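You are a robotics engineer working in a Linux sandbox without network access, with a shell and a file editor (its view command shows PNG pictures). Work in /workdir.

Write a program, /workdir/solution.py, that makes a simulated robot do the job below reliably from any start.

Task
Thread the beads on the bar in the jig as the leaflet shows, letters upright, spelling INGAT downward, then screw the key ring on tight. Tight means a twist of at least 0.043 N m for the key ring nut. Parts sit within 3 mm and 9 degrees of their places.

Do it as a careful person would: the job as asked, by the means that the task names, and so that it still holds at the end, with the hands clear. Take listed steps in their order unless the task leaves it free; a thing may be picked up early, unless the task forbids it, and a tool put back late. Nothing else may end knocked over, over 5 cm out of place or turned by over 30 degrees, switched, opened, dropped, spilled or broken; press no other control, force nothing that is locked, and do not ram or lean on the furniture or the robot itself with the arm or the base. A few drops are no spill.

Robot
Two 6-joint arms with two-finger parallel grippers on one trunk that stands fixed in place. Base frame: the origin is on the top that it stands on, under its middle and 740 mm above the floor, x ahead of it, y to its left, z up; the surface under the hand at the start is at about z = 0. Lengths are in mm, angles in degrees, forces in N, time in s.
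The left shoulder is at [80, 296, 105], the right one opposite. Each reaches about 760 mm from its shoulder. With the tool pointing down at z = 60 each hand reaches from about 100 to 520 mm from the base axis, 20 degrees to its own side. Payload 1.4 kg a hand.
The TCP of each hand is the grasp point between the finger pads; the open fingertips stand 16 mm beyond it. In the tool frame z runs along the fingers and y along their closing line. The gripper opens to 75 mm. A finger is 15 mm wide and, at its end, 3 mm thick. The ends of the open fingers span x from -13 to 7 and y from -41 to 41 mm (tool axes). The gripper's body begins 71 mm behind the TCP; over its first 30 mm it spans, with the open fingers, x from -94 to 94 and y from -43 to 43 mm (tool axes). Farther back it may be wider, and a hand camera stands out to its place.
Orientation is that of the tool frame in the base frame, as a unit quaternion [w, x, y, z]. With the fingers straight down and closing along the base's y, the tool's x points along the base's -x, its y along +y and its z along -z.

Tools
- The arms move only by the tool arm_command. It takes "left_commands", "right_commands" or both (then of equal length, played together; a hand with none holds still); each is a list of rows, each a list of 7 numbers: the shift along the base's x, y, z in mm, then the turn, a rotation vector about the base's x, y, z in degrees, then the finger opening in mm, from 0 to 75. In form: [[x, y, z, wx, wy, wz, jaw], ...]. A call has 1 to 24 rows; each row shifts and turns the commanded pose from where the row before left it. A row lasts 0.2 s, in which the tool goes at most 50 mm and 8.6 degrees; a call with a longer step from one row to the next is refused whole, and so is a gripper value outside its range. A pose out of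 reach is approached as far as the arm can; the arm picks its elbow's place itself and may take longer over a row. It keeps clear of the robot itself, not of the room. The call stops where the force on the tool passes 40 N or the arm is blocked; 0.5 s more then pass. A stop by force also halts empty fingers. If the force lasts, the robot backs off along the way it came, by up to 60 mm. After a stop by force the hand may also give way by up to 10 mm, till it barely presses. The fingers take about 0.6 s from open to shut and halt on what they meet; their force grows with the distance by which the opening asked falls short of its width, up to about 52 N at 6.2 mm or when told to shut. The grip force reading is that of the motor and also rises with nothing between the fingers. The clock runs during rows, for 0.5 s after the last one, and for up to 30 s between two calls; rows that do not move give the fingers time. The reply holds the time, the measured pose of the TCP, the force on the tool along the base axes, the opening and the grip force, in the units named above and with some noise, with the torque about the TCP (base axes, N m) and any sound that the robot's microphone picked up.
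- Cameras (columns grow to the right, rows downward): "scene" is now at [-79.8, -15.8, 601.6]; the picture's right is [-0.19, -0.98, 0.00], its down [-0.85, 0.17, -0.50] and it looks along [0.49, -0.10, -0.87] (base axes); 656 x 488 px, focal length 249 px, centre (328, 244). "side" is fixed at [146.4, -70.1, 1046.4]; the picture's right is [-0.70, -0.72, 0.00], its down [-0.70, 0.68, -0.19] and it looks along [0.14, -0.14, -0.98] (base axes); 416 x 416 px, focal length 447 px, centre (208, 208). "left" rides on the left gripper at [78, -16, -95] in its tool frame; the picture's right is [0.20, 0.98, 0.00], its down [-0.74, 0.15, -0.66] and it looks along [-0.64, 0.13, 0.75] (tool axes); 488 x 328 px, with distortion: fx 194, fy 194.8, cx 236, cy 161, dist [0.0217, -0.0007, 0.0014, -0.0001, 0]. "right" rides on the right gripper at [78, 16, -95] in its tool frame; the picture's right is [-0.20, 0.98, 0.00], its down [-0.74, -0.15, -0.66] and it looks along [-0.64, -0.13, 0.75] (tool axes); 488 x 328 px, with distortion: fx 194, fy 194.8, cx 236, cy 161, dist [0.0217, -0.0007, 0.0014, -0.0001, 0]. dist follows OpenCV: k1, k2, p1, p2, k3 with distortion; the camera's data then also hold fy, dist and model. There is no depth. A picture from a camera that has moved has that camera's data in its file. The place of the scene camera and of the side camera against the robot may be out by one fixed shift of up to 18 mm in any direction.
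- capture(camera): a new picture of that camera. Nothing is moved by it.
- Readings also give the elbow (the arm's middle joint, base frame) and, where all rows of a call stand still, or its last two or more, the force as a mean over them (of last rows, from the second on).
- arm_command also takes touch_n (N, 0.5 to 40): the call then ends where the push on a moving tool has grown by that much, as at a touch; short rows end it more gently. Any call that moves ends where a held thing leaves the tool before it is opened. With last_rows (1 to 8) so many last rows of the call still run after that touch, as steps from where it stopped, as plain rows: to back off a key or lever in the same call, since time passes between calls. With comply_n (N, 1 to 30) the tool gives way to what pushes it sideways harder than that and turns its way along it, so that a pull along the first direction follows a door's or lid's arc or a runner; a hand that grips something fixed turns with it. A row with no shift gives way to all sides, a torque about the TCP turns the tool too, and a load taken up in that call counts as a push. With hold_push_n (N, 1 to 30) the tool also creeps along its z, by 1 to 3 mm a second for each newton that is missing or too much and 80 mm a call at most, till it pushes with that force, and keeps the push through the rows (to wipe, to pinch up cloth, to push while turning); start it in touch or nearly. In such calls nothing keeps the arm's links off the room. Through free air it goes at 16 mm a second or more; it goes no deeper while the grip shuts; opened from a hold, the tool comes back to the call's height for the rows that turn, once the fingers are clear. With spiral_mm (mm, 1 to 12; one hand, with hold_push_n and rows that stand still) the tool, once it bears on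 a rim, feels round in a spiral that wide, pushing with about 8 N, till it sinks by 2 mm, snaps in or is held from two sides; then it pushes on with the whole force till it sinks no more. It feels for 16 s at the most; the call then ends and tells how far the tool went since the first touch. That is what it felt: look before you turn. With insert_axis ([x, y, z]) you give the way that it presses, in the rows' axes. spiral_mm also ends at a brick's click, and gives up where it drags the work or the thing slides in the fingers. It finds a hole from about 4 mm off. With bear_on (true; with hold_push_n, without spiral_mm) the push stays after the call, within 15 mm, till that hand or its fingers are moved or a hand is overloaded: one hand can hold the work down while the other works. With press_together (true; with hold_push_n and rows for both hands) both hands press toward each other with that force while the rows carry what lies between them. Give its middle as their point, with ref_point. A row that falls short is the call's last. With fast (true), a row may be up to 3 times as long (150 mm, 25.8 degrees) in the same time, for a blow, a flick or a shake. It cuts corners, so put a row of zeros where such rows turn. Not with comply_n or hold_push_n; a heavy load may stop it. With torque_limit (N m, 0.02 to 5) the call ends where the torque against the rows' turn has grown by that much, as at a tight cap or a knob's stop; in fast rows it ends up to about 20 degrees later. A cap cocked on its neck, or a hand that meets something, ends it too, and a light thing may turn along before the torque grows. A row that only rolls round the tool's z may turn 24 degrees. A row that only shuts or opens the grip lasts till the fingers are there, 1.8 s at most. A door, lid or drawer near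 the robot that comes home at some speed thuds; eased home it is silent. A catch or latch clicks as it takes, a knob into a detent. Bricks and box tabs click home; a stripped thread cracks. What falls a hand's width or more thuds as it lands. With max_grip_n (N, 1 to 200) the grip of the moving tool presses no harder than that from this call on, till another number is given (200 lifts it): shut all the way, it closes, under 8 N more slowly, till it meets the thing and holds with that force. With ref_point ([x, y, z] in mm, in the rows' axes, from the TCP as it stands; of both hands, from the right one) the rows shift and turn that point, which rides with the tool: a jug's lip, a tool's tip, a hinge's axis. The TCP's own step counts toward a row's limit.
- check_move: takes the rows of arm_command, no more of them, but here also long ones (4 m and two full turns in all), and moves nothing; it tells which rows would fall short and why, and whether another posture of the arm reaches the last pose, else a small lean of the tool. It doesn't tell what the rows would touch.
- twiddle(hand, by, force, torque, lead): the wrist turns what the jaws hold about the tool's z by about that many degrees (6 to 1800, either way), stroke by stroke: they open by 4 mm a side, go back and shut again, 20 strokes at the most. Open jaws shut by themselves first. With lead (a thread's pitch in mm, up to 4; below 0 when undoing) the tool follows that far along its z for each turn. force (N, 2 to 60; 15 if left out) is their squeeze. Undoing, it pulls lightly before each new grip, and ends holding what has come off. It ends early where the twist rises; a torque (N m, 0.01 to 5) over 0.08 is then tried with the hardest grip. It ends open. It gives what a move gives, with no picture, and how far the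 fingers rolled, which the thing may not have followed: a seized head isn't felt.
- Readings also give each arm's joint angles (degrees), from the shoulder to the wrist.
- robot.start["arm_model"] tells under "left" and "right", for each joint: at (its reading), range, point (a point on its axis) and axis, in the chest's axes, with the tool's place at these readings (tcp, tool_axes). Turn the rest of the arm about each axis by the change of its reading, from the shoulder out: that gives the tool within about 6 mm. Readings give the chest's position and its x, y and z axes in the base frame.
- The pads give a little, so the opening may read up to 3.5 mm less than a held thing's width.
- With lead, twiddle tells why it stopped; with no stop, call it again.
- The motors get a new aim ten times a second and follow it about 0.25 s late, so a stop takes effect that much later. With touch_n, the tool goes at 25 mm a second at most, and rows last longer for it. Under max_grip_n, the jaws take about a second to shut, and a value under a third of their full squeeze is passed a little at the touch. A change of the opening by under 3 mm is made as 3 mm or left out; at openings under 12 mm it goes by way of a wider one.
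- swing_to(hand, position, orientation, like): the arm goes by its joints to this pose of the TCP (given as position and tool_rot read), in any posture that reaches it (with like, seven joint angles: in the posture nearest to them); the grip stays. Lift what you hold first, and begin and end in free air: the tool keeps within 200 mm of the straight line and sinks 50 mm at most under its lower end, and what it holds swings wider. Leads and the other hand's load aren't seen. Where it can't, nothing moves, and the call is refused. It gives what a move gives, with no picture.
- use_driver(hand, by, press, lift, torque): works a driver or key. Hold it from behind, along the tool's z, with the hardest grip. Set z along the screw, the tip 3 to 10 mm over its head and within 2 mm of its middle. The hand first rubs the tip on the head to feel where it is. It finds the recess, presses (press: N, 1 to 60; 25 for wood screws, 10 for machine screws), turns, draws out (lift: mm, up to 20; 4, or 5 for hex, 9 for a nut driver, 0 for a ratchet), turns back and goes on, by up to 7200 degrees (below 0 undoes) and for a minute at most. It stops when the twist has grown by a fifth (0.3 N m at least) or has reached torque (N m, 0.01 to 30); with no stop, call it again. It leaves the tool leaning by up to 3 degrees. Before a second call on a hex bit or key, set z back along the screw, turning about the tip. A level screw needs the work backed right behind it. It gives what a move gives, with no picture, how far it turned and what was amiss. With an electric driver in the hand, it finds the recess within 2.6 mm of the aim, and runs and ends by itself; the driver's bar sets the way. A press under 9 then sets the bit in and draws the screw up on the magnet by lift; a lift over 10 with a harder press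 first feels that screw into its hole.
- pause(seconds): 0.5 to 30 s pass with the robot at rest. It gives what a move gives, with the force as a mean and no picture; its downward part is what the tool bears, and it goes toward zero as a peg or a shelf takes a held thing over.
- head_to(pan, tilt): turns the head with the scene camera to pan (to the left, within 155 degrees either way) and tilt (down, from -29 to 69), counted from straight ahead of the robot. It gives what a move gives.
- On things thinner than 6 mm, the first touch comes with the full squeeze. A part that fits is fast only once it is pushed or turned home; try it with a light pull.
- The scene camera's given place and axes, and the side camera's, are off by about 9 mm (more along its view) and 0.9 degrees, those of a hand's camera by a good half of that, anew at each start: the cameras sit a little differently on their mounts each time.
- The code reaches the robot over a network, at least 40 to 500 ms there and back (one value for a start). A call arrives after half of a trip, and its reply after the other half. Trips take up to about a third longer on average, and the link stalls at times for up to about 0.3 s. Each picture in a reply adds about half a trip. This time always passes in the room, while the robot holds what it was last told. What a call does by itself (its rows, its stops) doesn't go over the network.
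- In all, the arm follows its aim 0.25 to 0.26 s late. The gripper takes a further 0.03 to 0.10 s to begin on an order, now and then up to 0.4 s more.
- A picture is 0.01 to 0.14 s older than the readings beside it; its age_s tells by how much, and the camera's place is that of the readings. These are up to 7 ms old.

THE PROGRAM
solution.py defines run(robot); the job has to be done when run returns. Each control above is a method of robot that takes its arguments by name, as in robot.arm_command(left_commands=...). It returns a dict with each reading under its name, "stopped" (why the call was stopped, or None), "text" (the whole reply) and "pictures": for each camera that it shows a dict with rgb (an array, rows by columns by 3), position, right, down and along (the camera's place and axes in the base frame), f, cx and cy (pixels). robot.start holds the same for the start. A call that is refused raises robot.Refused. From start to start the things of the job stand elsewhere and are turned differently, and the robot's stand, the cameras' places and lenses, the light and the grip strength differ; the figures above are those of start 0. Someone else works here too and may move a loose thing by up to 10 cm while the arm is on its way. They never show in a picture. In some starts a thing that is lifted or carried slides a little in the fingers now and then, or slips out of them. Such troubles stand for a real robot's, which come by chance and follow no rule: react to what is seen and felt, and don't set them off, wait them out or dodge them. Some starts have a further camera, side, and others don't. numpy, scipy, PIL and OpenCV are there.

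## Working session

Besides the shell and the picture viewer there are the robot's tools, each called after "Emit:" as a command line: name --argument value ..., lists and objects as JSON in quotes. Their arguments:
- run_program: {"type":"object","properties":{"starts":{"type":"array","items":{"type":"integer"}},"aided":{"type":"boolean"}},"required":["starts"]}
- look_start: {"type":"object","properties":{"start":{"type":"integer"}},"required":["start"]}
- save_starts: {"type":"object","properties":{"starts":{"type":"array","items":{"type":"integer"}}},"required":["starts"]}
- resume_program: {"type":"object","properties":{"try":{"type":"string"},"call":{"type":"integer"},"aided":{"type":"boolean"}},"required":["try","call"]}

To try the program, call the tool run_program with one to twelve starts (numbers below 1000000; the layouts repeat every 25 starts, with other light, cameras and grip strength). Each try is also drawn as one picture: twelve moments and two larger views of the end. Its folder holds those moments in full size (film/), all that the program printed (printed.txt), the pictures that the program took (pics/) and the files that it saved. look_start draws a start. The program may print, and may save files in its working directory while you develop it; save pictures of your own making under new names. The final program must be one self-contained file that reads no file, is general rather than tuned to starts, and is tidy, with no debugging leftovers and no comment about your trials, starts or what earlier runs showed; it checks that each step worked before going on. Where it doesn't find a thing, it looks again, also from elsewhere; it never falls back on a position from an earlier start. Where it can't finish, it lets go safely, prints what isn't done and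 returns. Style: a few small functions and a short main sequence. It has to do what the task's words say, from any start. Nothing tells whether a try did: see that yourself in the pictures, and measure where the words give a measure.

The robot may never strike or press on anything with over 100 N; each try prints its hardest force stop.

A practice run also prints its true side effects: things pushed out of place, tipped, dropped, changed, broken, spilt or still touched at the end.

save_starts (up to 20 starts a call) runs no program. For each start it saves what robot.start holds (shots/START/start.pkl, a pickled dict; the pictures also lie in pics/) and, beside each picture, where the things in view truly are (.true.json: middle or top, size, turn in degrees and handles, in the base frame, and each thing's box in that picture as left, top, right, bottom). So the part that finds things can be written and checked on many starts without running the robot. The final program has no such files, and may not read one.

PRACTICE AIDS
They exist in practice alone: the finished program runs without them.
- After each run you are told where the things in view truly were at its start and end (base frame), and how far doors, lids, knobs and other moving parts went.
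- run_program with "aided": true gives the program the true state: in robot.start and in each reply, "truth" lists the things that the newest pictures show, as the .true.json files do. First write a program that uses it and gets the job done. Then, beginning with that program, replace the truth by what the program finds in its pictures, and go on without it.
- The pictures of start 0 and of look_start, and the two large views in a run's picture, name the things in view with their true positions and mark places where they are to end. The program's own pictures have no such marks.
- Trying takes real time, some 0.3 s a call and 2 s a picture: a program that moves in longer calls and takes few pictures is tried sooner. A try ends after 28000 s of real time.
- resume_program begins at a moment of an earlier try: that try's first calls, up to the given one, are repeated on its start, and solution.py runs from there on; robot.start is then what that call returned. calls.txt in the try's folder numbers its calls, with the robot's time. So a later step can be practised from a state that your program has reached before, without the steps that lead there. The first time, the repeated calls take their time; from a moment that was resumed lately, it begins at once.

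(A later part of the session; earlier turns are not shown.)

```bash
cd /workdir && ls && ls src dev && wc -l src/*.py && cat src/00_head.py src/10_kin.py
```

```text
a1.py
a2.py
a3.py
a4.py
a5.py
a6.py
dev
ds.py
f1.py
f2.py
f3.py
g1.py
g2.py
g3.py
g4.py
g5.py
k1.py
lib.py
mk.sh
p1.py
p2.py
p3.py
p4.py
p5.py
p6.py
pics
runs
shots
solution.py
src
src_old1
start0
t1.py
t10.py
t11.py
t12.py
t2.py
t3.py
t4.py
t5.py
t6.py
t7.py
t8.py
t9.py
tmp
tools.py
dev:
base0.py
e10.py
e11.py
e2.py
e3.py
e4.py
e5.py
e6.py
e7.py
e8.py
e9.py
harness.py

src:
00_head.py
10_kin.py
20_view.py
30_arm.py
50_parts.py
55_sight.py
60_bench.py
65_find.py
70_plan.py
  122 src/00_head.py
   62 src/10_kin.py
  237 src/20_view.py
  177 src/30_arm.py
  109 src/50_parts.py
  106 src/55_sight.py
  126 src/60_bench.py
   73 src/65_find.py
   82 src/70_plan.py
 1094 total
"""Threads the charm's beads on the bar in the jig and screws the key ring on.

The grid on the bead board gives each hand picture its true pose. From such pictures the
arms are calibrated, and all places are kept in the board's frame (mm; z = 0 on the table,
y toward the leaflet). A pose is a 4 x 4 matrix.
"""
import itertools
from contextlib import suppress

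import cv2
import numpy as np
from numpy.linalg import inv, norm
from scipy.optimize import least_squares, minimize
from scipy.spatial.distance import cdist
from scipy.spatial.transform import Rotation

# From the bar's foot up, as on the leaflet: colour, shape and letter.
CHARM = [("red", "flower", ""), ("purple", "cube", "T"), ("blue", "cube", "A"), ("green", "cube", "G"),
         ("yellow", "cube", "N"), ("pink", "cube", "I"), ("white", "round", ""), ("steel", "nut", "")]
SPARES = [("orange", "cube", "S"), ("teal", "cube", "E")]

X, Y, Z = np.eye(3)
BOARD_HALF, BOARD_TOP = np.array([280.0, 115.0]), 8.0
JIG_HALF, JIG_TOP = np.array([35.0, 25.0]), 30.0
BAR, BAR_TOP = np.array([0.0, -20.0]), 142.0
FOOT_TOP, BEAD, KEY_RING_TOP = 35.0, 14.0, 178.0
CUSHION, WALL = np.array([220.0, -45.0]), 385.0
LEAFLET_HALF, LEAFLET_DEPTH, LEAFLET_HEIGHT = 210.0, 135.0, 265.0


class Trouble(Exception):
    """A step did not work out."""


# ---------------------------------------------------------------- geometry

def pose(rot=np.eye(3), at=(0, 0, 0)):
    rot, at = np.asarray(rot, float), np.asarray(at, float)
    out = np.zeros(np.broadcast_shapes(rot.shape[:-2], at.shape[:-1]) + (4, 4))
    out[..., :3, :3], out[..., :3, 3], out[..., 3, 3] = rot, at, 1
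    return out


def turn(vector):
    """The rotation matrices of rotation vectors in degrees."""
    vector = np.asarray(vector, float)
    rots = Rotation.from_rotvec(np.radians(vector.reshape(-1, 3))).as_matrix()
    return rots.reshape(vector.shape + (3,))


def spin(axis, degrees):
    return turn(np.multiply.outer(degrees, axis))


def turn_of(frames):
    """The rotation vectors of poses or rotation matrices, in degrees."""
    rots = Rotation.from_matrix(frames[..., :3, :3].reshape(-1, 3, 3))
    return rots.as_rotvec(degrees=True).reshape(frames.shape[:-2] + (3,))


def shifted(frames, by):
    return pose(frames[..., :3, :3], frames[..., :3, 3] + by)


def change(old, new):
    """Shift and turn from one pose to another, as in a row of arm_command."""
    return np.concatenate([(new - old)[..., :3, 3], turn_of(new @ inv(old))], -1)


def moved(frames, by):
    """Poses after such a change."""
    return pose(turn(by[..., 3:]) @ frames[..., :3, :3], frames[..., :3, 3] + by[..., :3])


def apply(frames, points):
    at = frames[..., :3, 3] if np.ndim(points) == 1 else frames[..., None, :3, 3]
    return np.asarray(points, float) @ frames[..., :3, :3].swapaxes(-1, -2) + at


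def span(low, high, step):
    return np.linspace(low, high, int(np.ceil(abs(high - low) / step)) + 1)


def lattice(*axes):
    return np.stack(np.meshgrid(*axes, indexing="ij"), -1).reshape(-1, len(axes)).astype(float)


def circle(radius, height, count=24):
    return spin(Z, np.arange(count) * 360 / count) @ [radius, 0, height]


def outline(half, step):
    """Points along a level rectangle's sides, and their outward normals."""
    points, normals = [], []
    for axis, sign in itertools.product((0, 1), (1, -1)):
        normal, along = sign * np.eye(3)[axis], np.eye(3)[1 - axis]
        for s in span(3 - half[1 - axis], half[1 - axis] - 3, step):
            points.append(normal * half[axis] + along * s)
            normals.append(normal)
    return np.array(points), np.array(normals)


def block(half, top):
    """The corners of a box that stands on the table."""
    return lattice([-1, 1], [-1, 1], [0, 1]) * [*half, top]


def box_gap(points, middle, half):
    beyond = abs(points - middle) - half
    return norm(np.maximum(beyond, 0), axis=-1) + np.minimum(beyond.max(-1), 0)


def pole_gap(points, place, radius, top):
    aside, above = norm(points[..., :2] - place, axis=-1) - radius, points[..., 2] - top
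    return np.hypot(np.maximum(aside, 0), np.maximum(above, 0)) + np.minimum(np.maximum(aside, above), 0)


def ground(places):
    inside = np.minimum(BOARD_HALF[0] - abs(places[..., 0]), BOARD_HALF[1] - abs(places[..., 1]))
    return BOARD_TOP * np.clip(inside - 0.5, 0, 1)


# ---------------------------------------------------------------- kinematics

UPPER_ARM, FOREARM, CROOK, WRIST_DROP = 264.0, 252.24, 13.76, 74.0
SHOULDER, WRIST = np.array([20.0, 0, 105]), np.array([-44.0, 0, -166.25])
DOWN = np.diag([-1.0, 1, -1])
LOW_STOP = np.array([-148.0, -88, 2, -88, -88, -118])
HIGH_STOP = np.array([148.0, 118, 175, 88, 88, 118])


def skeleton(q):
    """Shoulder, elbow, forearm's end and wrist in the frame of the arm's foot."""
    lean = np.radians(np.cumsum(q[..., 1:4], -1) - [0, CROOK, 0])
    links = np.stack([np.sin(lean), 0 * lean, np.cos(lean)], -1) * [[UPPER_ARM], [FOREARM], [WRIST_DROP]]
    points = SHOULDER + np.cumsum(np.concatenate([0 * links[..., :1, :], links], -2), -2)
    return points @ spin(Z, -q[..., 0])


def tool_of(q):
    """The tool's pose in the frame of the arm's foot."""
    rot = (spin(Z, q[..., 0]) @ spin(Y, q[..., 1:4].sum(-1) - 180) @ spin(X, -q[..., 4])
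           @ spin(Z, -q[..., 5]) @ DOWN)
    return pose(rot, skeleton(q)[..., 3, :] - rot @ WRIST)


def joints_of(tool):
    """The joint angles for poses of the tool; far beyond the stops if out of reach."""
    wrist = apply(tool, WRIST)
    pan = np.arctan2(wrist[..., 1], wrist[..., 0])
    rot = spin(Z, -np.degrees(pan)) @ tool[..., :3, :3] @ DOWN
    pitch = np.arctan2(rot[..., 0, 2], rot[..., 2, 2])
    out = norm(wrist[..., :2], axis=-1) - SHOULDER[0] + WRIST_DROP * np.sin(pitch)
    up = wrist[..., 2] - SHOULDER[2] + WRIST_DROP * np.cos(pitch)
    cosine = (out ** 2 + up ** 2 - UPPER_ARM ** 2 - FOREARM ** 2) / (2 * UPPER_ARM * FOREARM)
    bend = np.arccos(np.clip(cosine, -1, 1))
    lift = np.arctan2(out, up) - np.arctan2(FOREARM * np.sin(bend), UPPER_ARM + FOREARM * np.cos(bend))
    q = np.degrees(np.stack([pan, lift, bend, pitch - lift - bend + np.pi,
                             np.arcsin(np.clip(rot[..., 1, 2], -1, 1)),
                             np.arctan2(-rot[..., 1, 0], rot[..., 1, 1])], -1))
    return q + [0, 0, CROOK, -CROOK, 0, 0] - 999.0 * (cosine[..., None] > 0.98)


def leeway(q):
    """Degrees to the nearest stop, beyond what friction takes."""
    return np.minimum(q - LOW_STOP, HIGH_STOP - q).min(-1) - 1.5


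def loads(q):
    """How much the arm's weight bears on each joint, roughly from -1 to 1."""
    lean = np.radians(np.cumsum(q[..., 1:4], -1))
    sine, sideways, none = np.sin(lean), np.radians(q[..., 4]), 0 * q[..., 0]
    hand = sine[..., 2] * (1 + np.cos(sideways)) / 2
    return np.stack([none, (sine[..., 0] + sine[..., 1]) / 2, sine[..., 1] + 0.3 * hand - 1, hand,
                     -np.sin(sideways) * np.cos(lean[..., 2]), none], -1)


def friction(q):
    """By how many degrees each joint trails its aim."""
    _, elbow, _, wrist = skeleton(q * [0, 1, 1, 1, 1, 1])[:, 0] - SHOULDER[0]
    return np.array([0.42, 0.15 + abs(0.0015 * elbow + 0.0029 * wrist),
                     0.2 + 0.0034 * abs(wrist - elbow), 1.0, 0.7, 0.9])
```

```bash
cd /workdir && cat src/20_view.py src/30_arm.py
```

```text
# ---------------------------------------------------------------- pictures

class View:
    """A picture without distortion, and the pose of its camera."""

    def __init__(self, picture):
        self.lens = np.array([[picture["f"], 0, picture["cx"]],
                              [0, picture.get("fy", picture["f"]), picture["cy"]], [0, 0, 1.0]])
        rgb = picture["rgb"].astype(np.float32)
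        if picture.get("dist") is not None:
            maps = cv2.initUndistortRectifyMap(self.lens, np.array(picture["dist"], float), None,
                                               self.lens, rgb.shape[1::-1], cv2.CV_32F)
            rgb = cv2.remap(rgb, *maps, cv2.INTER_CUBIC, borderMode=cv2.BORDER_REPLICATE)
        self.rgb = np.clip(rgb, 0, 255)
        self.grey = np.log(self.rgb.mean(2) + 8)
        self.hidden = np.zeros(self.grey.shape, bool)
        axes = np.array([picture["right"], picture["down"], picture["along"]]).T
        self.pose = pose(Rotation.from_matrix(axes).as_matrix(), picture["position"])

    def pixels(self, points):
        seen = (np.asarray(points, float) - self.pose[:3, 3]) @ self.pose[:3, :3] @ self.lens.T
        return np.where(seen[..., 2:] > 5, seen[..., :2] / np.maximum(seen[..., 2:], 5), -9e3)

    def rays(self, pixels):
        """Directions in the camera's own axes."""
        pixels = np.asarray(pixels, float)
        return np.concatenate([pixels, np.ones_like(pixels[..., :1])], -1) @ inv(self.lens).T

    def on_level(self, pixels, height):
        way = self.rays(pixels) @ self.pose[:3, :3].T
        return self.pose[:3, 3] + way * (height - self.pose[2, 3]) / np.minimum(way[..., 2:], -1e-3)

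    def hide(self, corners):
        self.hidden = self.hidden | self.covered(corners)

    def covered(self, corners):
        """The pixels that a convex body covers, as far as it lies before the camera."""
        local = apply(inv(self.pose), corners)
        front, back = local[local[:, 2] > 10], local[local[:, 2] <= 10]
        share = (front[:, None, 2:] - 10) / (front[:, None, 2:] - back[:, 2:])
        local = np.vstack([front, (front[:, None] + share * (back - front[:, None])).reshape(-1, 3)])
        mask = np.zeros(self.grey.shape, np.uint8)
        if len(local):
            hull = cv2.convexHull(np.round(self.pixels(apply(self.pose, local)) * 8).astype(np.int32))
            cv2.fillConvexPoly(mask, hull, 1, shift=3)
        return mask > 0

    def sample(self, image, points):
        """The values of an image at points in space; NaN outside of the picture."""
        where = self.pixels(points).astype(np.float32)
        flat = np.resize(where.reshape(-1, 2), (-(-where.size // 2000), 1000, 2))
        values = cv2.remap(image, flat, None, cv2.INTER_LINEAR, borderValue=(np.nan,) * 4)
        return values.reshape(-1, *image.shape[2:])[:where.size // 2].reshape(
            where.shape[:-1] + image.shape[2:])


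def board_match(view, frames):
    """How well the edges of board and jig show, for each of some poses of the board."""
    image = np.where(view.hidden, np.nan, view.grey)

    def grey(points):
        return view.sample(image, apply(frames, points))

    edge, out = outline(BOARD_HALF, 5)
    around = np.fmax(grey(edge + 4 * out + BOARD_TOP * Z), grey(edge + 4 * out))
    score = np.nansum(np.clip(around - grey(edge - 4 * out + BOARD_TOP * Z), 0, 0.6), 1)
    edge, out = outline(JIG_HALF, 2.5)
    edge = edge + [*BAR, JIG_TOP]
    return score + np.nansum(np.clip(grey(edge - 4 * out) - grey(edge + 4 * out), 0, 0.6), 1)


def find_board(view):
    """The board's pose in the frame of the scene view, and how well it shows there."""
    step = 5.0
    xs, ys = span(-200, 900, step), span(-800, 800, step)
    top = view.sample(view.grey, lattice(xs, ys, [BOARD_TOP]).reshape(len(xs), len(ys), 3))
    middle = np.nanmean(np.nanpercentile(top, [15, 85]))
    bright = np.nan_to_num(np.clip((top - middle) / 0.3, -1, 1))
    cells = lattice(*[span(-340, 340, step)] * 2, [0])
    best = (-np.inf,)
    for yaw in range(0, 180, 3):
        gap = (np.abs(cells @ turn(Z * yaw))[:, :2] - BOARD_HALF).max(1)
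        kernel = 1.0 * ((gap > 0) & (gap < 25)) - 0.4 * (gap < 0)
        match = cv2.filter2D(bright, -1, kernel.reshape(137, 137), borderType=cv2.BORDER_CONSTANT)
        i, j = np.unravel_index(match.argmax(), match.shape)
        best = max(best, (match[i, j], xs[i], ys[j], yaw))
    _, x, y, yaw = best
    yaw += 180 * (turn(Z * yaw)[:2, 1] @ [x, y] < 0)
    found = np.array([x, y, 0, yaw])
    for reach in (12, 6, 3, 1.5):
        tries = found + lattice(*[np.linspace(-reach, reach, 5)] * 3, np.linspace(-1, 1, 5) * reach / 5)
        score = board_match(view, pose(spin(Z, tries[:, 3]), tries[:, :3]))
        found = tries[np.argsort(score)[-5:]].mean(0)
    return pose(turn(Z * found[3]), found[:3]), score.max()


def find_leaflet(view):
    """The pose of the middle of the leaflet's front edge; the view is in the board's frame."""
    blue = np.log(view.rgb[..., 2] + 8) - np.log(view.rgb[..., 0] + 8)
    up = np.array([0, LEAFLET_DEPTH, LEAFLET_HEIGHT])
    way = up / norm(up)
    foot = np.outer(span(-200, 200, 8), X)
    side = np.outer(span(0.05, 0.95, 0.03), up)
    edge = np.vstack([foot, foot + up, side + LEAFLET_HALF * X, side - LEAFLET_HALF * X])
    out = np.repeat([-way, way, X, -X], [len(foot), len(foot), len(side), len(side)], 0)

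    def match(tries):
        rots = spin(Z, -tries[:, 2])
        inner, outer = ((edge + s * out) @ rots + (tries * [1, 1, 0])[:, None] for s in (-4, 4))
        paper = view.sample(blue, inner) - view.sample(blue, outer)
        light = view.sample(view.grey, inner) - view.sample(view.grey, outer)
        return np.nansum(np.clip(paper, 0, 0.2) + np.clip(light, 0, 0.15), 1)

    tries = lattice(span(-200, 200, 8), span(125, 260, 5), span(-15, 15, 1.5))
    found = tries[np.concatenate([match(part) for part in np.array_split(tries, 20)]).argmax()]
    tries = found + lattice(span(-8, 8, 2), span(-5, 5, 1), span(-1.5, 1.5, 0.5))
    x, y, yaw = tries[np.argsort(match(tries))[-10:]].mean(0)
    return pose(turn(Z * yaw), (x, y, 0))


def grid_points(view):
    """Points on thin bright lines: their pixels, the lines' normals, strength and ground."""
    smooth = cv2.GaussianBlur(view.grey, (0, 0), 1.1)
    gx, gy, xx, yy, xy = (cv2.Sobel(smooth, -1, a, b, scale=(a + b) / 8)
                          for a, b in ((1, 0), (0, 1), (2, 0), (0, 2), (1, 1)))
    spread = np.hypot((xx - yy) / 2, xy)
    strength = spread - (xx + yy) / 2
    angle = np.arctan2(-2 * xy, yy - xx) / 2
    normal = np.dstack([np.cos(angle), np.sin(angle)])
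    offset = (gx * normal[..., 0] + gy * normal[..., 1]) / np.maximum(strength, 1e-6)
    ground = cv2.medianBlur(view.grey, 5)
    flat = cv2.morphologyEx(ground, cv2.MORPH_GRADIENT, np.ones((7, 7), np.uint8)) < 0.35
    good = flat & (abs(offset) < 0.55) & (strength > 0.005) & (spread > 0.3 * strength)
    good[:3] = good[view.hidden] = good[:, :3] = good[:, -3:] = False
    pixels = np.argwhere(good)[:, ::-1] + offset[good, None] * normal[good]
    return pixels, normal[good], strength[good], ground[good]


class GridFit:
    """Fits a view's pose to the board's 10 mm grid, from one patch outward."""
    ORIGIN = np.array([0.0, 5.0, BOARD_TOP])

    def __init__(self, view):
        pixels, normal, strength, ground = grid_points(view)
        self.start = shifted(view.pose, -self.ORIGIN)
        rays, places = view.rays(pixels), view.on_level(pixels, BOARD_TOP)
        across = np.c_[normal, -(normal * rays[:, :2]).sum(1)] @ view.pose[:3, :3].T
        slant = np.arctan2(abs(across[:, 1]), abs(across[:, 0])) - np.pi / 4
        depth = (places - view.pose[:3, 3]) @ view.pose[:3, 2]
        good = ((abs(places[:, :2]) < BOARD_HALF + 12).all(1) & (abs(slant) > 0.35)
                & (depth ** 2 < 3 * view.lens[0, 0] * self.start[2, 3]))
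        if good.sum() < 200:
            raise Trouble("no grid in view")
        good &= ground < np.percentile(ground[good], 30) + 0.5
        good &= strength >= np.sort(strength[good])[-3000:][0]
        self.rays, self.places = rays[good], (places[good] - self.ORIGIN)[:, :2]
        self.axis = (slant[good] > 0).astype(int)
        self.weight = np.minimum(strength[good] / np.percentile(strength[good], 75), 1) ** 2

    def step(self, camera, weight, scale, lines=None):
        way, index = self.rays @ camera[:3, :3].T, (np.arange(len(self.axis)), self.axis)
        reach = -way * camera[2, 3] / way[:, 2:]
        place = (reach + camera[:3, 3])[index]
        self.miss = (place + 5) % 10 - 5 if lines is None else place - lines
        slope = np.eye(3)[self.axis]
        slope[:, 2] = -way[index] / way[:, 2]
        jac = np.c_[slope, np.radians(np.cross(reach, slope))]
        weighted = jac.T * weight / (1 + (self.miss / scale) ** 2) ** 2
        self.firmness = weighted @ jac + np.diag([0.001] * 3 + [0.03] * 3)
        return moved(camera, -np.linalg.solve(self.firmness, weighted @ self.miss))

    def grow(self, seed):
        far = norm(self.places - seed, axis=1)
        lines, weight = np.zeros(len(far)), self.weight * (far < 30)
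        for axis in (0, 1):
            some = (self.axis == axis) & (far < 30)
            waves = lattice(*[np.linspace(-0.024, 0.024, 17)] * 2) + np.eye(2)[axis] / 10
            phases = waves @ (self.places[some] - seed).T
            sums = np.exp(2j * np.pi * phases) @ self.weight[some]
            count = phases[abs(sums).argmax()] - np.angle(sums[abs(sums).argmax()]) / 2 / np.pi
            lines[some] = 10 * (np.round(count) + np.round(seed[axis] / 10))
            weight[some] *= abs(count - np.round(count)) < 0.2
        camera = self.start
        for scale in (100, 100, 2):
            camera = self.step(camera, weight, scale, lines)
        for radius, scale in itertools.product((35, 45, 60, 80, 110, 150, 220, 600, 600), (1.5, 0.8)):
            camera = self.step(camera, self.weight * (far < radius), scale)
        hits = np.bincount(self.axis, self.weight * np.cos(self.miss * np.pi / 5), 2)
        return camera, (hits / (np.bincount(self.axis, self.weight, 2) + 10)).min()

    def solve(self):
        """The camera's pose, but for whole cells of the grid."""
        seeds = self.places[::max(1, len(self.places) // 60)]
        near = norm(self.places - seeds[:, None], axis=2) < 30
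        rich = np.minimum(near @ (self.weight * self.axis), near @ (self.weight * (1 - self.axis)))
        for _ in range(4):
            seed = seeds[rich.argmax()]
            rich[norm(seeds - seed, axis=1) < 30] = -1
            camera, score = self.grow(seed)
            if score > 0.75:
                cells = np.round((camera - self.start)[:2, 3] / 10)
                return shifted(camera, self.ORIGIN - [*cells * 10, 0])
        raise Trouble("the grid does not fit")


def fix_on_grid(view, doubt):
    """Sets the view's true pose, which lies about doubt mm from the present one.

    Gives the matrix that weighs an error of this pose, as a shift and a turn.
    """
    fit = GridFit(view)
    guess, view.pose = view.pose, fit.solve()
    shifts = 10 * lattice(*[span(-1, 1, 1 / (1 + doubt // 4))] * 2, [0]) * (1 + doubt // 4)
    score = board_match(view, pose(at=-shifts))
    score -= (norm(shifts + (view.pose - guess)[:3, 3] * [1, 1, 0], axis=1) / doubt) ** 2 / 2
    view.pose = shifted(view.pose, shifts[score.argmax()])
    miss = change(guess, view.pose)
    if score.max() - np.sort(score)[-2] < 3 or max(abs(miss[2]), 2 * norm(miss[3:])) > 4 * doubt:
        view.pose = guess
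        raise Trouble("the grid leaves the camera's place in doubt")
    return np.linalg.cholesky(inv(inv(fit.firmness) + np.diag([0.4] * 3 + [0.13] * 3) ** 2)).T


def find_fingertips(brightest):
    """The pixels of the open fingers' two tips, in the brightest of many grey pictures."""
    smooth = cv2.resize(brightest, None, fx=4, fy=4, interpolation=cv2.INTER_CUBIC)
    tips = []
    for left, right in ((150, 236), (236, 330)):
        patch = np.exp(smooth[400:800, 4 * left:4 * right])
        dark, bright = np.percentile(patch[-80:], 10), np.percentile(patch[:200], 20)
        labels = cv2.connectedComponents((patch < (dark + bright) / 2).astype(np.uint8))[1]
        rows, columns = np.nonzero(labels == np.bincount(labels[-1])[1:].argmax() + 1)
        end = rows < rows.min() + 8
        tips.append((np.array([columns[end].mean() + 4 * left, rows[end].mean() + 400]) - 1.5) / 4)
    return np.array(tips)


# ---------------------------------------------------------------- arms

FINGERTIPS = np.array([[5.7, -39.05, 16], [5.7, 39.05, 16]])
FINGER = np.array([[-6, 0, 17], [7, 0, 17], [7, 4, 17], [-6, 4, 17],
                   [-60, 0, -62], [14, 0, -62], [14, 34, -62], [-60, 34, -62.0]])
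RAIL = lattice([-60, 16], [-75, 75], [-60, -85])
MIRROR = np.array([[1, 1, 1, 1], [1, -1, 1, 1]])
FINGER_BALLS = np.array([[3.5, 1, 12.5, 3.5], [-3, 1, 12.5, 3.5], [2, 2, 2, 6], [-10, 2, 2, 6],
                         [1, 4, -13, 9], [-16, 4, -13, 9], [-1, 7, -33, 13], [-27, 7, -33, 13],
                         [-2, 17, -60, 18], [-30, 17, -58, 21], [-56, 16, -62, 18], [-80, 16, -68, 16]])
HAND_BALLS = np.array([[-24, 25, -82, 23], [-24, -25, -82, 23], [-66, 25, -86, 25], [-66, -25, -86, 25],
                       [-44, 0, -118, 33], [-44, 0, -166, 40], [0, 6, -116, 12], [25, 9, -115, 12],
                       [50, 12, -114, 12], [85, 16, -108, 21.0]])
LINK_SHARES = np.vstack([np.linspace(*np.eye(4)[i:i + 2], 6)[1:] for i in (0, 1)] + [[0, 0, 0.5, 0.5]])
USUAL_ERRORS = np.array([[0, 0, 0, 0, 0, 0], [0, 0, 0, 0, 0, 0], [0, 0.6, -0.6, 0.9, -0.6, 0], [0] * 6])
ERROR_SIZES = np.array([[20, 20, 10, 1, 1, 1], [0.5, 1, 1, 4, 1, 2], [0.5] * 6, [4, 4, 10, 0.5, 0.5, 0.5]])


class Arm:
    """One arm: its calibration, its camera, and moves that make up for the joints' friction."""

    def __init__(self, robot, side, board):
        self.robot, self.side = robot, side
        self.foot = pose(at=(60, 300 if side == "left" else -300, 0))
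        self.stand = inv(board) @ self.foot
        self.read(robot.start)
        self.aim, self.ways, self.stuck, self.jaw = self.q, np.zeros(6), np.zeros(6), 75.0
        self.eye = View(robot.start["pictures"][side])
        self.mount = inv(self.foot @ tool_of(self.q)) @ self.eye.pose
        self.errors, self.rest, self.fixes = USUAL_ERRORS, np.zeros(6), []
        self.brightest, self.tips, self.balance = self.eye.grey, None, 0

    def read(self, reply):
        rot = Rotation.from_quat(np.roll(reply[self.side + "_tool_rot"], -1)).as_matrix()
        self.q = joints_of(inv(self.foot) @ pose(rot, reply[self.side + "_position"]))
        self.opening, self.reply = reply[self.side + "_opening"], reply

    def model(self, q, errors):
        """The true poses of the tool, and the camera's in the tool's frame."""
        stand, offset, sag, mount = errors
        return (moved(self.stand, stand) @ tool_of(q + offset + sag * loads(q)),
                self.mount @ moved(np.eye(4), mount))

    def tool(self, q=None):
        return moved(self.model(self.q if q is None else q, self.errors)[0], self.rest)

    def camera(self, tools):
        return tools @ self.mount @ moved(np.eye(4), self.errors[3])

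    def joints(self, tools):
        stand, offset, sag, _ = self.errors
        q = joints_of(inv(moved(self.stand, stand)) @ moved(tools, -self.rest))
        return q - offset - sag * loads(q - offset)

    def heading(self, places):
        """The direction from the arm's foot to places, in degrees."""
        way = np.asarray(places)[..., :2] - self.stand[:2, 3]
        return np.degrees(np.arctan2(way[..., 1], way[..., 0]))

    def margin(self):
        """The room to keep around the arm, which is less once it is calibrated."""
        return 18 if len(self.fixes) > 2 else 45

    def calibrate(self):
        """Fits the errors of stand, joints and camera mount to the fixed pictures."""
        q, cameras, weights = map(np.array, zip(*self.fixes[:15], *self.fixes[15:][-45:]))

        def misses(flat):
            tools, mount = self.model(q, flat.reshape(4, 6))
            tips = []
            if self.tips is not None:
                self.eye.pose = mount
                tips = (self.eye.pixels(FINGERTIPS) - self.tips).ravel()
            return np.r_[(weights @ change(tools @ mount, cameras)[..., None]).ravel(),
                         np.repeat(tips, 8), (flat - USUAL_ERRORS.ravel()) / ERROR_SIZES.ravel()]

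        self.errors = least_squares(misses, self.errors.ravel(), loss="soft_l1", f_scale=2,
                                    x_scale=ERROR_SIZES.ravel(), ftol=1e-3).x.reshape(4, 6)

    def look(self):
        """A picture by the hand's camera, in its true pose if the grid shows."""
        view = View(self.robot.capture(camera=self.side)["pictures"][self.side])
        view.pose = self.camera(np.eye(4))
        view.hide(RAIL)
        for sign in (1, -1):
            view.hide((FINGER + Y * self.opening / 2) * [1, sign, 1])
        if self.opening > 74:
            self.brightest = np.maximum(self.brightest, view.grey)
        view.pose = self.camera(self.tool())
        try:
            weight = fix_on_grid(view, max(2.0, 15 / (1 + len(self.fixes))))
        except Trouble:
            view.fixed = False
            return view
        if len(self.fixes) < 15 or abs(self.q - self.fixes[-1][0]).max() > 8:
            self.fixes.append((self.q, view.pose, weight))
            self.calibrate()
        tool, mount = self.model(self.q, self.errors)
        self.rest, view.fixed = change(tool, view.pose @ inv(mount)), True
        return view

    def send(self, path, step=30.0, **options):
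        """Goes through joint angles, each joint's aim leading by what its friction takes."""
        aims, here, ways = [self.aim], self.q, np.zeros(6)
        for q in path:
            way = np.sign(q - here) * (abs(q - here) > 0.02)
            aim = np.where(way, q + way * (friction(q) + self.stuck * (way == self.ways)), aims[-1])
            aim = np.clip(aim, LOW_STOP + 0.5, HIGH_STOP - 0.5)
            rough = np.diff(tool_of(np.linspace(aims[-1], aim, 9))[:, :3, 3], axis=0)
            count = max(norm(rough, axis=1).max() * 8 / step, abs(aim - aims[-1]).sum() / 8.4)
            aims += list(np.linspace(aims[-1], aim, int(count) + 2)[1:])
            ways, here = np.where(way, way, ways), q
        frames = tool_of(np.array(aims))
        rows = np.c_[change(frames[:-1], frames[1:]), np.full(len(aims) - 1, self.jaw)]
        before = self.q
        for first in range(0, len(rows), 24):
            self.read(self.robot.arm_command(
                **{self.side + "_commands": rows[first:first + 24].tolist()}, **options))
            if self.reply["stopped"]:
                self.aim, self.stuck = self.q, np.zeros(6)
                return False
        ran, slack = abs(self.q - before) > 0.12, friction(self.q)
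        self.stuck = np.where(ran | (ways == 0), 0, np.minimum(self.stuck * (ways == self.ways) + 0.15, 0.9))
        self.aim = aims[-1] + 0.3 * (ran * abs(ways)) * (self.q + ways * slack - aims[-1])
        self.aim, self.ways = np.clip(self.aim, self.q - slack - 1, self.q + slack + 1), ways
        return True

    def settle(self, target, allowed, frame=np.eye(4), tries=12):
        """Brings a frame that rides on the tool to within the allowed shifts and turns of a pose.

        Every joint that moves lands a little at random, so each try moves as few as will do.
        """
        for _ in range(tries):
            here = self.tool() @ frame
            miss = change(here, target) / allowed
            if norm(miss) < 1:
                return True
            effect = change(here, self.tool(self.q + np.eye(6)) @ frame) / allowed
            choices = lattice(*[[0, 1]] * 6)[1:]
            effects = choices[..., None] * effect
            steps = np.linalg.solve(effects @ effects.swapaxes(1, 2) + 0.02 * np.eye(6),
                                    (effects @ miss)[..., None])[..., 0]
            scatter = (0.1 + 0.15 * friction(self.q)) * norm(effect, axis=1)
            cost = norm(steps @ effect - miss, axis=1) ** 2 + choices @ scatter ** 2
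            if not self.send([self.q + steps[cost.argmin()]], step=12):
                break
        return norm(change(self.tool() @ frame, target) / allowed) < 1

    def glide(self, target, speed=8.0, **options):
        """Takes the tool in a straight line to a pose, by so many mm a row."""
        here = self.tool()
        way = change(here, target)
        count = int(max(norm(way[:3]) / speed, norm(way[3:]) / 6)) + 1
        path = self.joints(moved(here, np.outer(np.arange(1, count + 1) / count, way)))
        if leeway(path).min() < -4:
            raise Trouble("out of reach")
        return self.send(path, **options)

    def grip(self, jaw, force=15.0):
        """Sets the fingers' opening; gives the one that they reach."""
        self.jaw = float(jaw)
        self.read(self.robot.arm_command(**{self.side + "_commands": [[0.0] * 6 + [self.jaw]] * 2},
                                         max_grip_n=force))
        return self.opening

    def holds(self):
        return self.jaw == 0 and self.opening > 8

    def balls(self, q, jaw):
        """Centres and radii of balls that cover the arm; the first four cover the fingertips."""
        fingers = np.repeat(FINGER_BALLS + [0, jaw / 2, 0, 0], 2, 0) * np.tile(MIRROR, (len(FINGER_BALLS), 1))
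        hand = np.vstack([fingers, HAND_BALLS * MIRROR[int(self.side == "left")]])
        bones = apply(moved(self.stand, self.errors[0]), LINK_SHARES @ skeleton(q))
        return (np.concatenate([apply(self.tool(q), hand[:, :3]), bones], -2),
                np.r_[hand[:, 3], [45.0] * len(LINK_SHARES)])
```

```bash
cd /workdir && cat src/50_parts.py src/55_sight.py
```

```text
# ---------------------------------------------------------------- parts

HOLD = np.array([1.0, 0, 13])
RING_HEIGHT, RING_RADIUS = 20.3, 10.9
RING = circle(RING_RADIUS, 0) @ spin(X, 90) + RING_HEIGHT * Z


def facing(heading, pitch, at=(0, 0, 0)):
    """Poses of the tool that hold a thing at a place; with more pitch the camera is lower."""
    return pose(spin(Z, heading) @ spin(Y, np.negative(pitch)) @ DOWN, at) @ pose(at=-HOLD)


def outside(shape, points):
    """How far points lie outside of a shape."""
    x, y, z = points.T
    radius = np.hypot(x, y)
    if shape == "nut":
        ring = np.hypot(np.hypot(x, z - RING_HEIGHT) - RING_RADIUS, y) - 1.2
        return np.minimum(np.maximum(radius - 6.8, abs(z) - 7), ring)
    side = {"cube": box_gap(points[:, :2], 0, 5.5) - 1.5, "round": np.hypot(radius, z) - 8.5,
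            "flower": radius - 7.8 + 0.7 * np.cos(6 * np.arctan2(y, x))}[shape]
    edge = {"cube": 0.8, "round": 0.1, "flower": 2.5}[shape]
    return box_gap(np.c_[side + 7, z].clip([0, -99], 99), 0, 7 - edge) - edge


def skin(shape):
    """Points on a shape's surface, one to the square millimetre, and their normals."""
    points = lattice(span(-13, 13, 1), span(-9, 9, 1), span(-8, 34, 1))
    points = points[abs(outside(shape, points) + 0.01) < 0.5]
    normals = np.array([outside(shape, points + d) - outside(shape, points - d) for d in np.eye(3) / 10]).T
    normals /= norm(normals, axis=1, keepdims=True) + 1e-9
    return points - normals * outside(shape, points)[:, None], normals


def ink(letter, points, normals):
    """How dark a bead's surface is from its hole and letters, and how that stands out on its face."""
    image = cv2.putText(np.zeros((200, 200), np.uint8), letter or ".", (60, 130), 0, 3.1, 255, 14)
    left, top, width, height = cv2.boundingRect(image)
    across = left + width / 2 + 10 * (normals[:, 0] * points[:, 1] - normals[:, 1] * points[:, 0])
    down = top + height / 2 - 10 * points[:, 2]
    letters = cv2.GaussianBlur(image, (0, 0), 4)[down.astype(int) % 200, across.astype(int) % 200] / 255
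    radius = norm(points[:, :2], axis=1)
    ends = (abs(normals[:, 2]) > 0.8) & (radius < 5)
    sides = (abs(normals[:, :2]).max(1) > 0.99) & (np.sort(abs(points))[:, 1] < 5.5) & bool(letter)
    dark = ends * np.clip(3 - radius, 0, 1) + sides * letters
    return dark, dark - sum(face * dark[face].mean() for face in (ends, sides) if face.any())


class Part:
    """A bead or the nut. Its frame lies in the middle of its body, with z up along its hole."""

    def __init__(self, colour, shape, letter=""):
        self.colour, self.shape = colour, shape
        self.name = "key ring" if shape == "nut" else colour + " bead"
        self.points, self.normals = skin(shape)
        self.dark, self.pattern = np.multiply(ink(letter, self.points, self.normals), shape != "nut")
        self.width = 17.0 if shape in ("flower", "round") else 14.0
        self.reversible = shape != "nut" and letter in "HINOSXZ"
        step = {"cube": 90, "flower": 60, "round": 15, "nut": 180}[shape]
        ends = spin(X, [0, 180][:1 + self.reversible])
        self.alike = pose(spin(Z, np.arange(0, 360, step))[:, None] @ ends).reshape(-1, 4, 4)
        self.pose, self.sightings = None, []

    def balls(self):
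        balls = np.array([[0, 0, 0, 10.0], [0, 0, RING_HEIGHT, 12]])[:1 + (self.shape == "nut")]
        return apply(self.pose, balls[:, :3]), balls[:, 3]

    def flips(self, poses):
        """The quarter turns from each pose to an upright one."""
        up = abs(poses[..., 2, 2]) if self.reversible else poses[..., 2, 2]
        return 1 * (up < (0.9 if self.shape == "round" else 0.7)) + (up < -0.7)

    def resting(self, poses):
        """The poses that the part falls into when let go, and by how many degrees it tips."""
        ups = poses[..., 2, :3]
        faces = np.sign(ups) * np.eye(3)[abs(ups).argmax(-1)]
        if self.shape != "cube":
            faces = np.where(abs(ups[..., 2:]) > 0.75, ups * Z, ups * [1, 1, 0])
        faces = (poses[..., :3, :3] @ faces[..., None])[..., 0]
        faces /= norm(faces, axis=-1, keepdims=True)
        angles = np.degrees(np.arccos(np.clip(faces[..., 2], -1, 1)))
        axes = np.cross(faces, Z)
        tips = turn(axes * (angles / (norm(axes, axis=-1) + 1e-9))[..., None])
        return self.grounded(pose(tips @ poses[..., :3, :3], poses[..., :3, 3])), angles

    def grounded(self, poses):
        """The poses, moved up or down till the part touches the board or the table."""
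        points = apply(poses, self.points[::3])
        return shifted(poses, np.multiply.outer((ground(points) - points[..., 2]).max(-1), Z))

    def put(self, found):
        """Takes a pose, flat if it nearly is, and among those that look alike near to the last."""
        rest, tipping = self.resting(found)
        if tipping < (20 if self.shape == "round" else 8):
            found = rest
        poses, last = found @ self.alike, np.eye(4) if self.pose is None else self.pose
        self.pose = poses[((poses * last)[:, :3, :3].sum((1, 2)) + 9 * (poses[:, 2, 2] > -0.7)).argmax()]

    def grasps(self, pitches):
        """Poses of the tool in the part's frame."""
        step = {"cube": 90, "flower": 30}.get(self.shape, 15)
        grasps = facing(*lattice(np.arange(0, 360, step), pitches).T)
        if self.shape != "nut":
            return grasps
        grasps = shifted(grasps, -1.5 * Z * abs(grasps[:, :1, 1]))
        x, y, z = np.moveaxis(apply(inv(grasps), RING), -1, 0)
        return grasps[~((abs(y) > 5) & (z < 18) & (x < 8.5) & (x > 0.65 * z - 18)).any(1)]


# ---------------------------------------------------------------- parts in pictures

# Logarithms of red and of blue over green, less those of the board, as real and imaginary part.
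TINTS = {"red": 0.84 + 0.15j, "purple": 0.09 + 0.45j, "blue": -0.39 + 0.31j, "green": -0.5 - 0.19j,
         "yellow": 0.06 - 0.82j, "pink": 0.37 + 0.19j, "orange": 0.34 - 0.5j, "teal": -0.83 + 0.06j}
CUBE_FACES = pose(turn([180 * X, 90 * X, -90 * X, 90 * Y, -90 * Y]))


def peaks(image, where, size):
    """How far the pixels of one region rise over all that is wider than size there."""
    image = cv2.GaussianBlur(image, (0, 0), 0.5)
    disc = cv2.getStructuringElement(cv2.MORPH_ELLIPSE, (size, size))
    lowest = cv2.erode(np.where(where, cv2.medianBlur(image, 5), 9), disc)
    return np.where(where, image - cv2.dilate(np.where(where, lowest, -9), disc), np.nan)


def likeness(view, part, far):
    """For each pixel, from -1 to 1, how much it looks like a part at this distance."""
    if part.colour in TINTS:
        ratio = view.tint / TINTS[part.colour]
        like = np.clip(5 * (ratio.real - abs(ratio.imag) / 2 - 0.42), -1, view.colours == part.colour)
        return np.where(view.hidden, np.maximum(like, 0), like).astype(np.float32)
    size = int(13 * view.lens[0, 0] / far) * 2 + 1
    board = view.covered(block(BOARD_HALF - 1, BOARD_TOP)[1::2]) & ~view.hidden
    table = ~view.covered(block(BOARD_HALF + 1, BOARD_TOP)) & ~view.hidden
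    light = peaks(view.grey, board, size) / 0.14 - 2.3
    bluish = peaks(view.tint.imag - view.tint.real, table, size) / 0.04 - 2.5
    plain = 10 * (0.25 - abs(view.tint + 0.05))
    return np.nan_to_num(np.clip(np.minimum(np.fmax(light, bluish), plain), -1, 1)).astype(np.float32)


def sighting(view, part, place):
    """A view, with the images that poses of a part near a place are matched to."""
    level = np.nan_to_num(view.sample(view.grey, place + lattice(*[[-4, 0, 4]] * 3))).mean()
    return view, np.dstack([likeness(view, part, norm(view.pose[:3, 3] - place)), view.grey - level])


def match(part, poses, sighted):
    """The areas in square millimetres that bear out each pose, less those that speak against it."""
    view, images = sighted
    eyes = apply(inv(poses), view.pose[:3, 3])
    far = norm(eyes, axis=1, keepdims=True)
    areas = np.maximum(eyes / far @ part.normals.T, 0) * np.minimum(150 / far.mean(), 1) ** 2
    like, grey = np.moveaxis(view.sample(images, apply(poses, part.points)), -1, 0)
    return np.nansum(areas * (like * (1 - part.dark) - 4 * part.pattern * grey - 0.5 * part.dark), 1)


def support(part, found, sighted):
    """The share of a part's outline that a picture bears out, less the share that it denies."""
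    view, images = sighted
    areas = np.maximum(part.normals @ apply(inv(found), view.pose[:3, 3]), 0) * (1 - part.dark)
    return np.nansum(areas * view.sample(images, apply(found, part.points))[:, 0]) / areas.sum()


def fit(part, place, sightings, dice):
    """The pose on the ground near a place that fits some pictures best."""
    def worth(tries):
        high = (tries[:, 2, 3] - 6.9) % BOARD_TOP
        strain = 6 * np.minimum(high, 2 * (BOARD_TOP - high))
        return sum(match(part, tries, sighted) - strain for sighted in sightings)

    rots = spin(Z, np.arange(0, 1080, 15))[:, None] @ spin(X, [0, 90])
    rots = np.vstack([rots.reshape(-1, 3, 3), Rotation.random(150, random_state=dice).as_matrix()])
    poses = pose(rots, place + dice.normal(0, 1.5, (len(rots), 3)))
    poses = part.grounded(poses if part.pose is None else np.vstack([poses, [part.pose]]))
    scores = worth(poses)
    for step in np.geomspace(2.5, 0.15, 10):
        if part.shape == "cube" and step < 1.5:
            poses = np.vstack([poses, poses[scores.argmax()] @ CUBE_FACES])
            scores = np.r_[scores, worth(poses[-len(CUBE_FACES):])]
        best = np.argsort(scores)[-int(1 + 8 * step):]
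        poses, scores, count = poses[best], scores[best], len(best)
        steps = dice.normal(0, step, (160 // count, count, 6)) * [1, 1, 0, 6, 6, 6]
        tries = part.grounded(moved(poses, steps * (dice.random(steps.shape) < [0.7, 0.7, 0, 0.3, 0.3, 0.6])))
        gains = np.vstack([scores, worth(tries.reshape(-1, 4, 4)).reshape(-1, count)])
        poses, scores = np.vstack([[poses], tries])[gains.argmax(0), range(count)], gains.max(0)
    return poses[scores.argmax()]


def aligned(part, expected, sighted, doubt):
    """A pose, shifted across the line of sight to where the part shows; it is about doubt mm off."""
    sight = expected[:3, 3] - sighted[0].pose[:3, 3]
    across, shift = np.linalg.svd(sight[None])[2][1:], np.zeros(3)
    for step in (1, 0.2):
        shifts = shift + step * lattice(*[span(-6, 6, 1)] * 2) @ across
        scores = match(part, shifted(expected, shifts), sighted) - 4 * (norm(shifts, axis=1) / doubt) ** 2
        shift = shifts[scores.argmax()]
    return shifted(expected, shift)


def blobs(view, part):
    """The likeliest places on the ground for a part in a view, each with a score."""
    xs, ys = span(-450, 450, 3), span(-300, 240, 3)
    places = lattice(xs, ys, [7])
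    places[:, 2] += ground(places)
    like = np.where(view.hidden, -1, likeness(view, part, max(100, 0.9 * view.pose[2, 3])))
    seen = np.nan_to_num(view.sample(like, places), nan=-1).reshape(len(xs), len(ys))
    way = view.pose[:3, 3] - places
    score = cv2.GaussianBlur(seen, (0, 0), 1.4).ravel() + 0.5 * way[:, 2] / norm(way, axis=1) - norm(way, axis=1) / 800
    found = []
    while len(found) < 3 and score.max() > 0:
        found.append((score.max(), places[score.argmax()], view))
        score[norm(places - found[-1][1], axis=1) < 25] = -1
    return found
```

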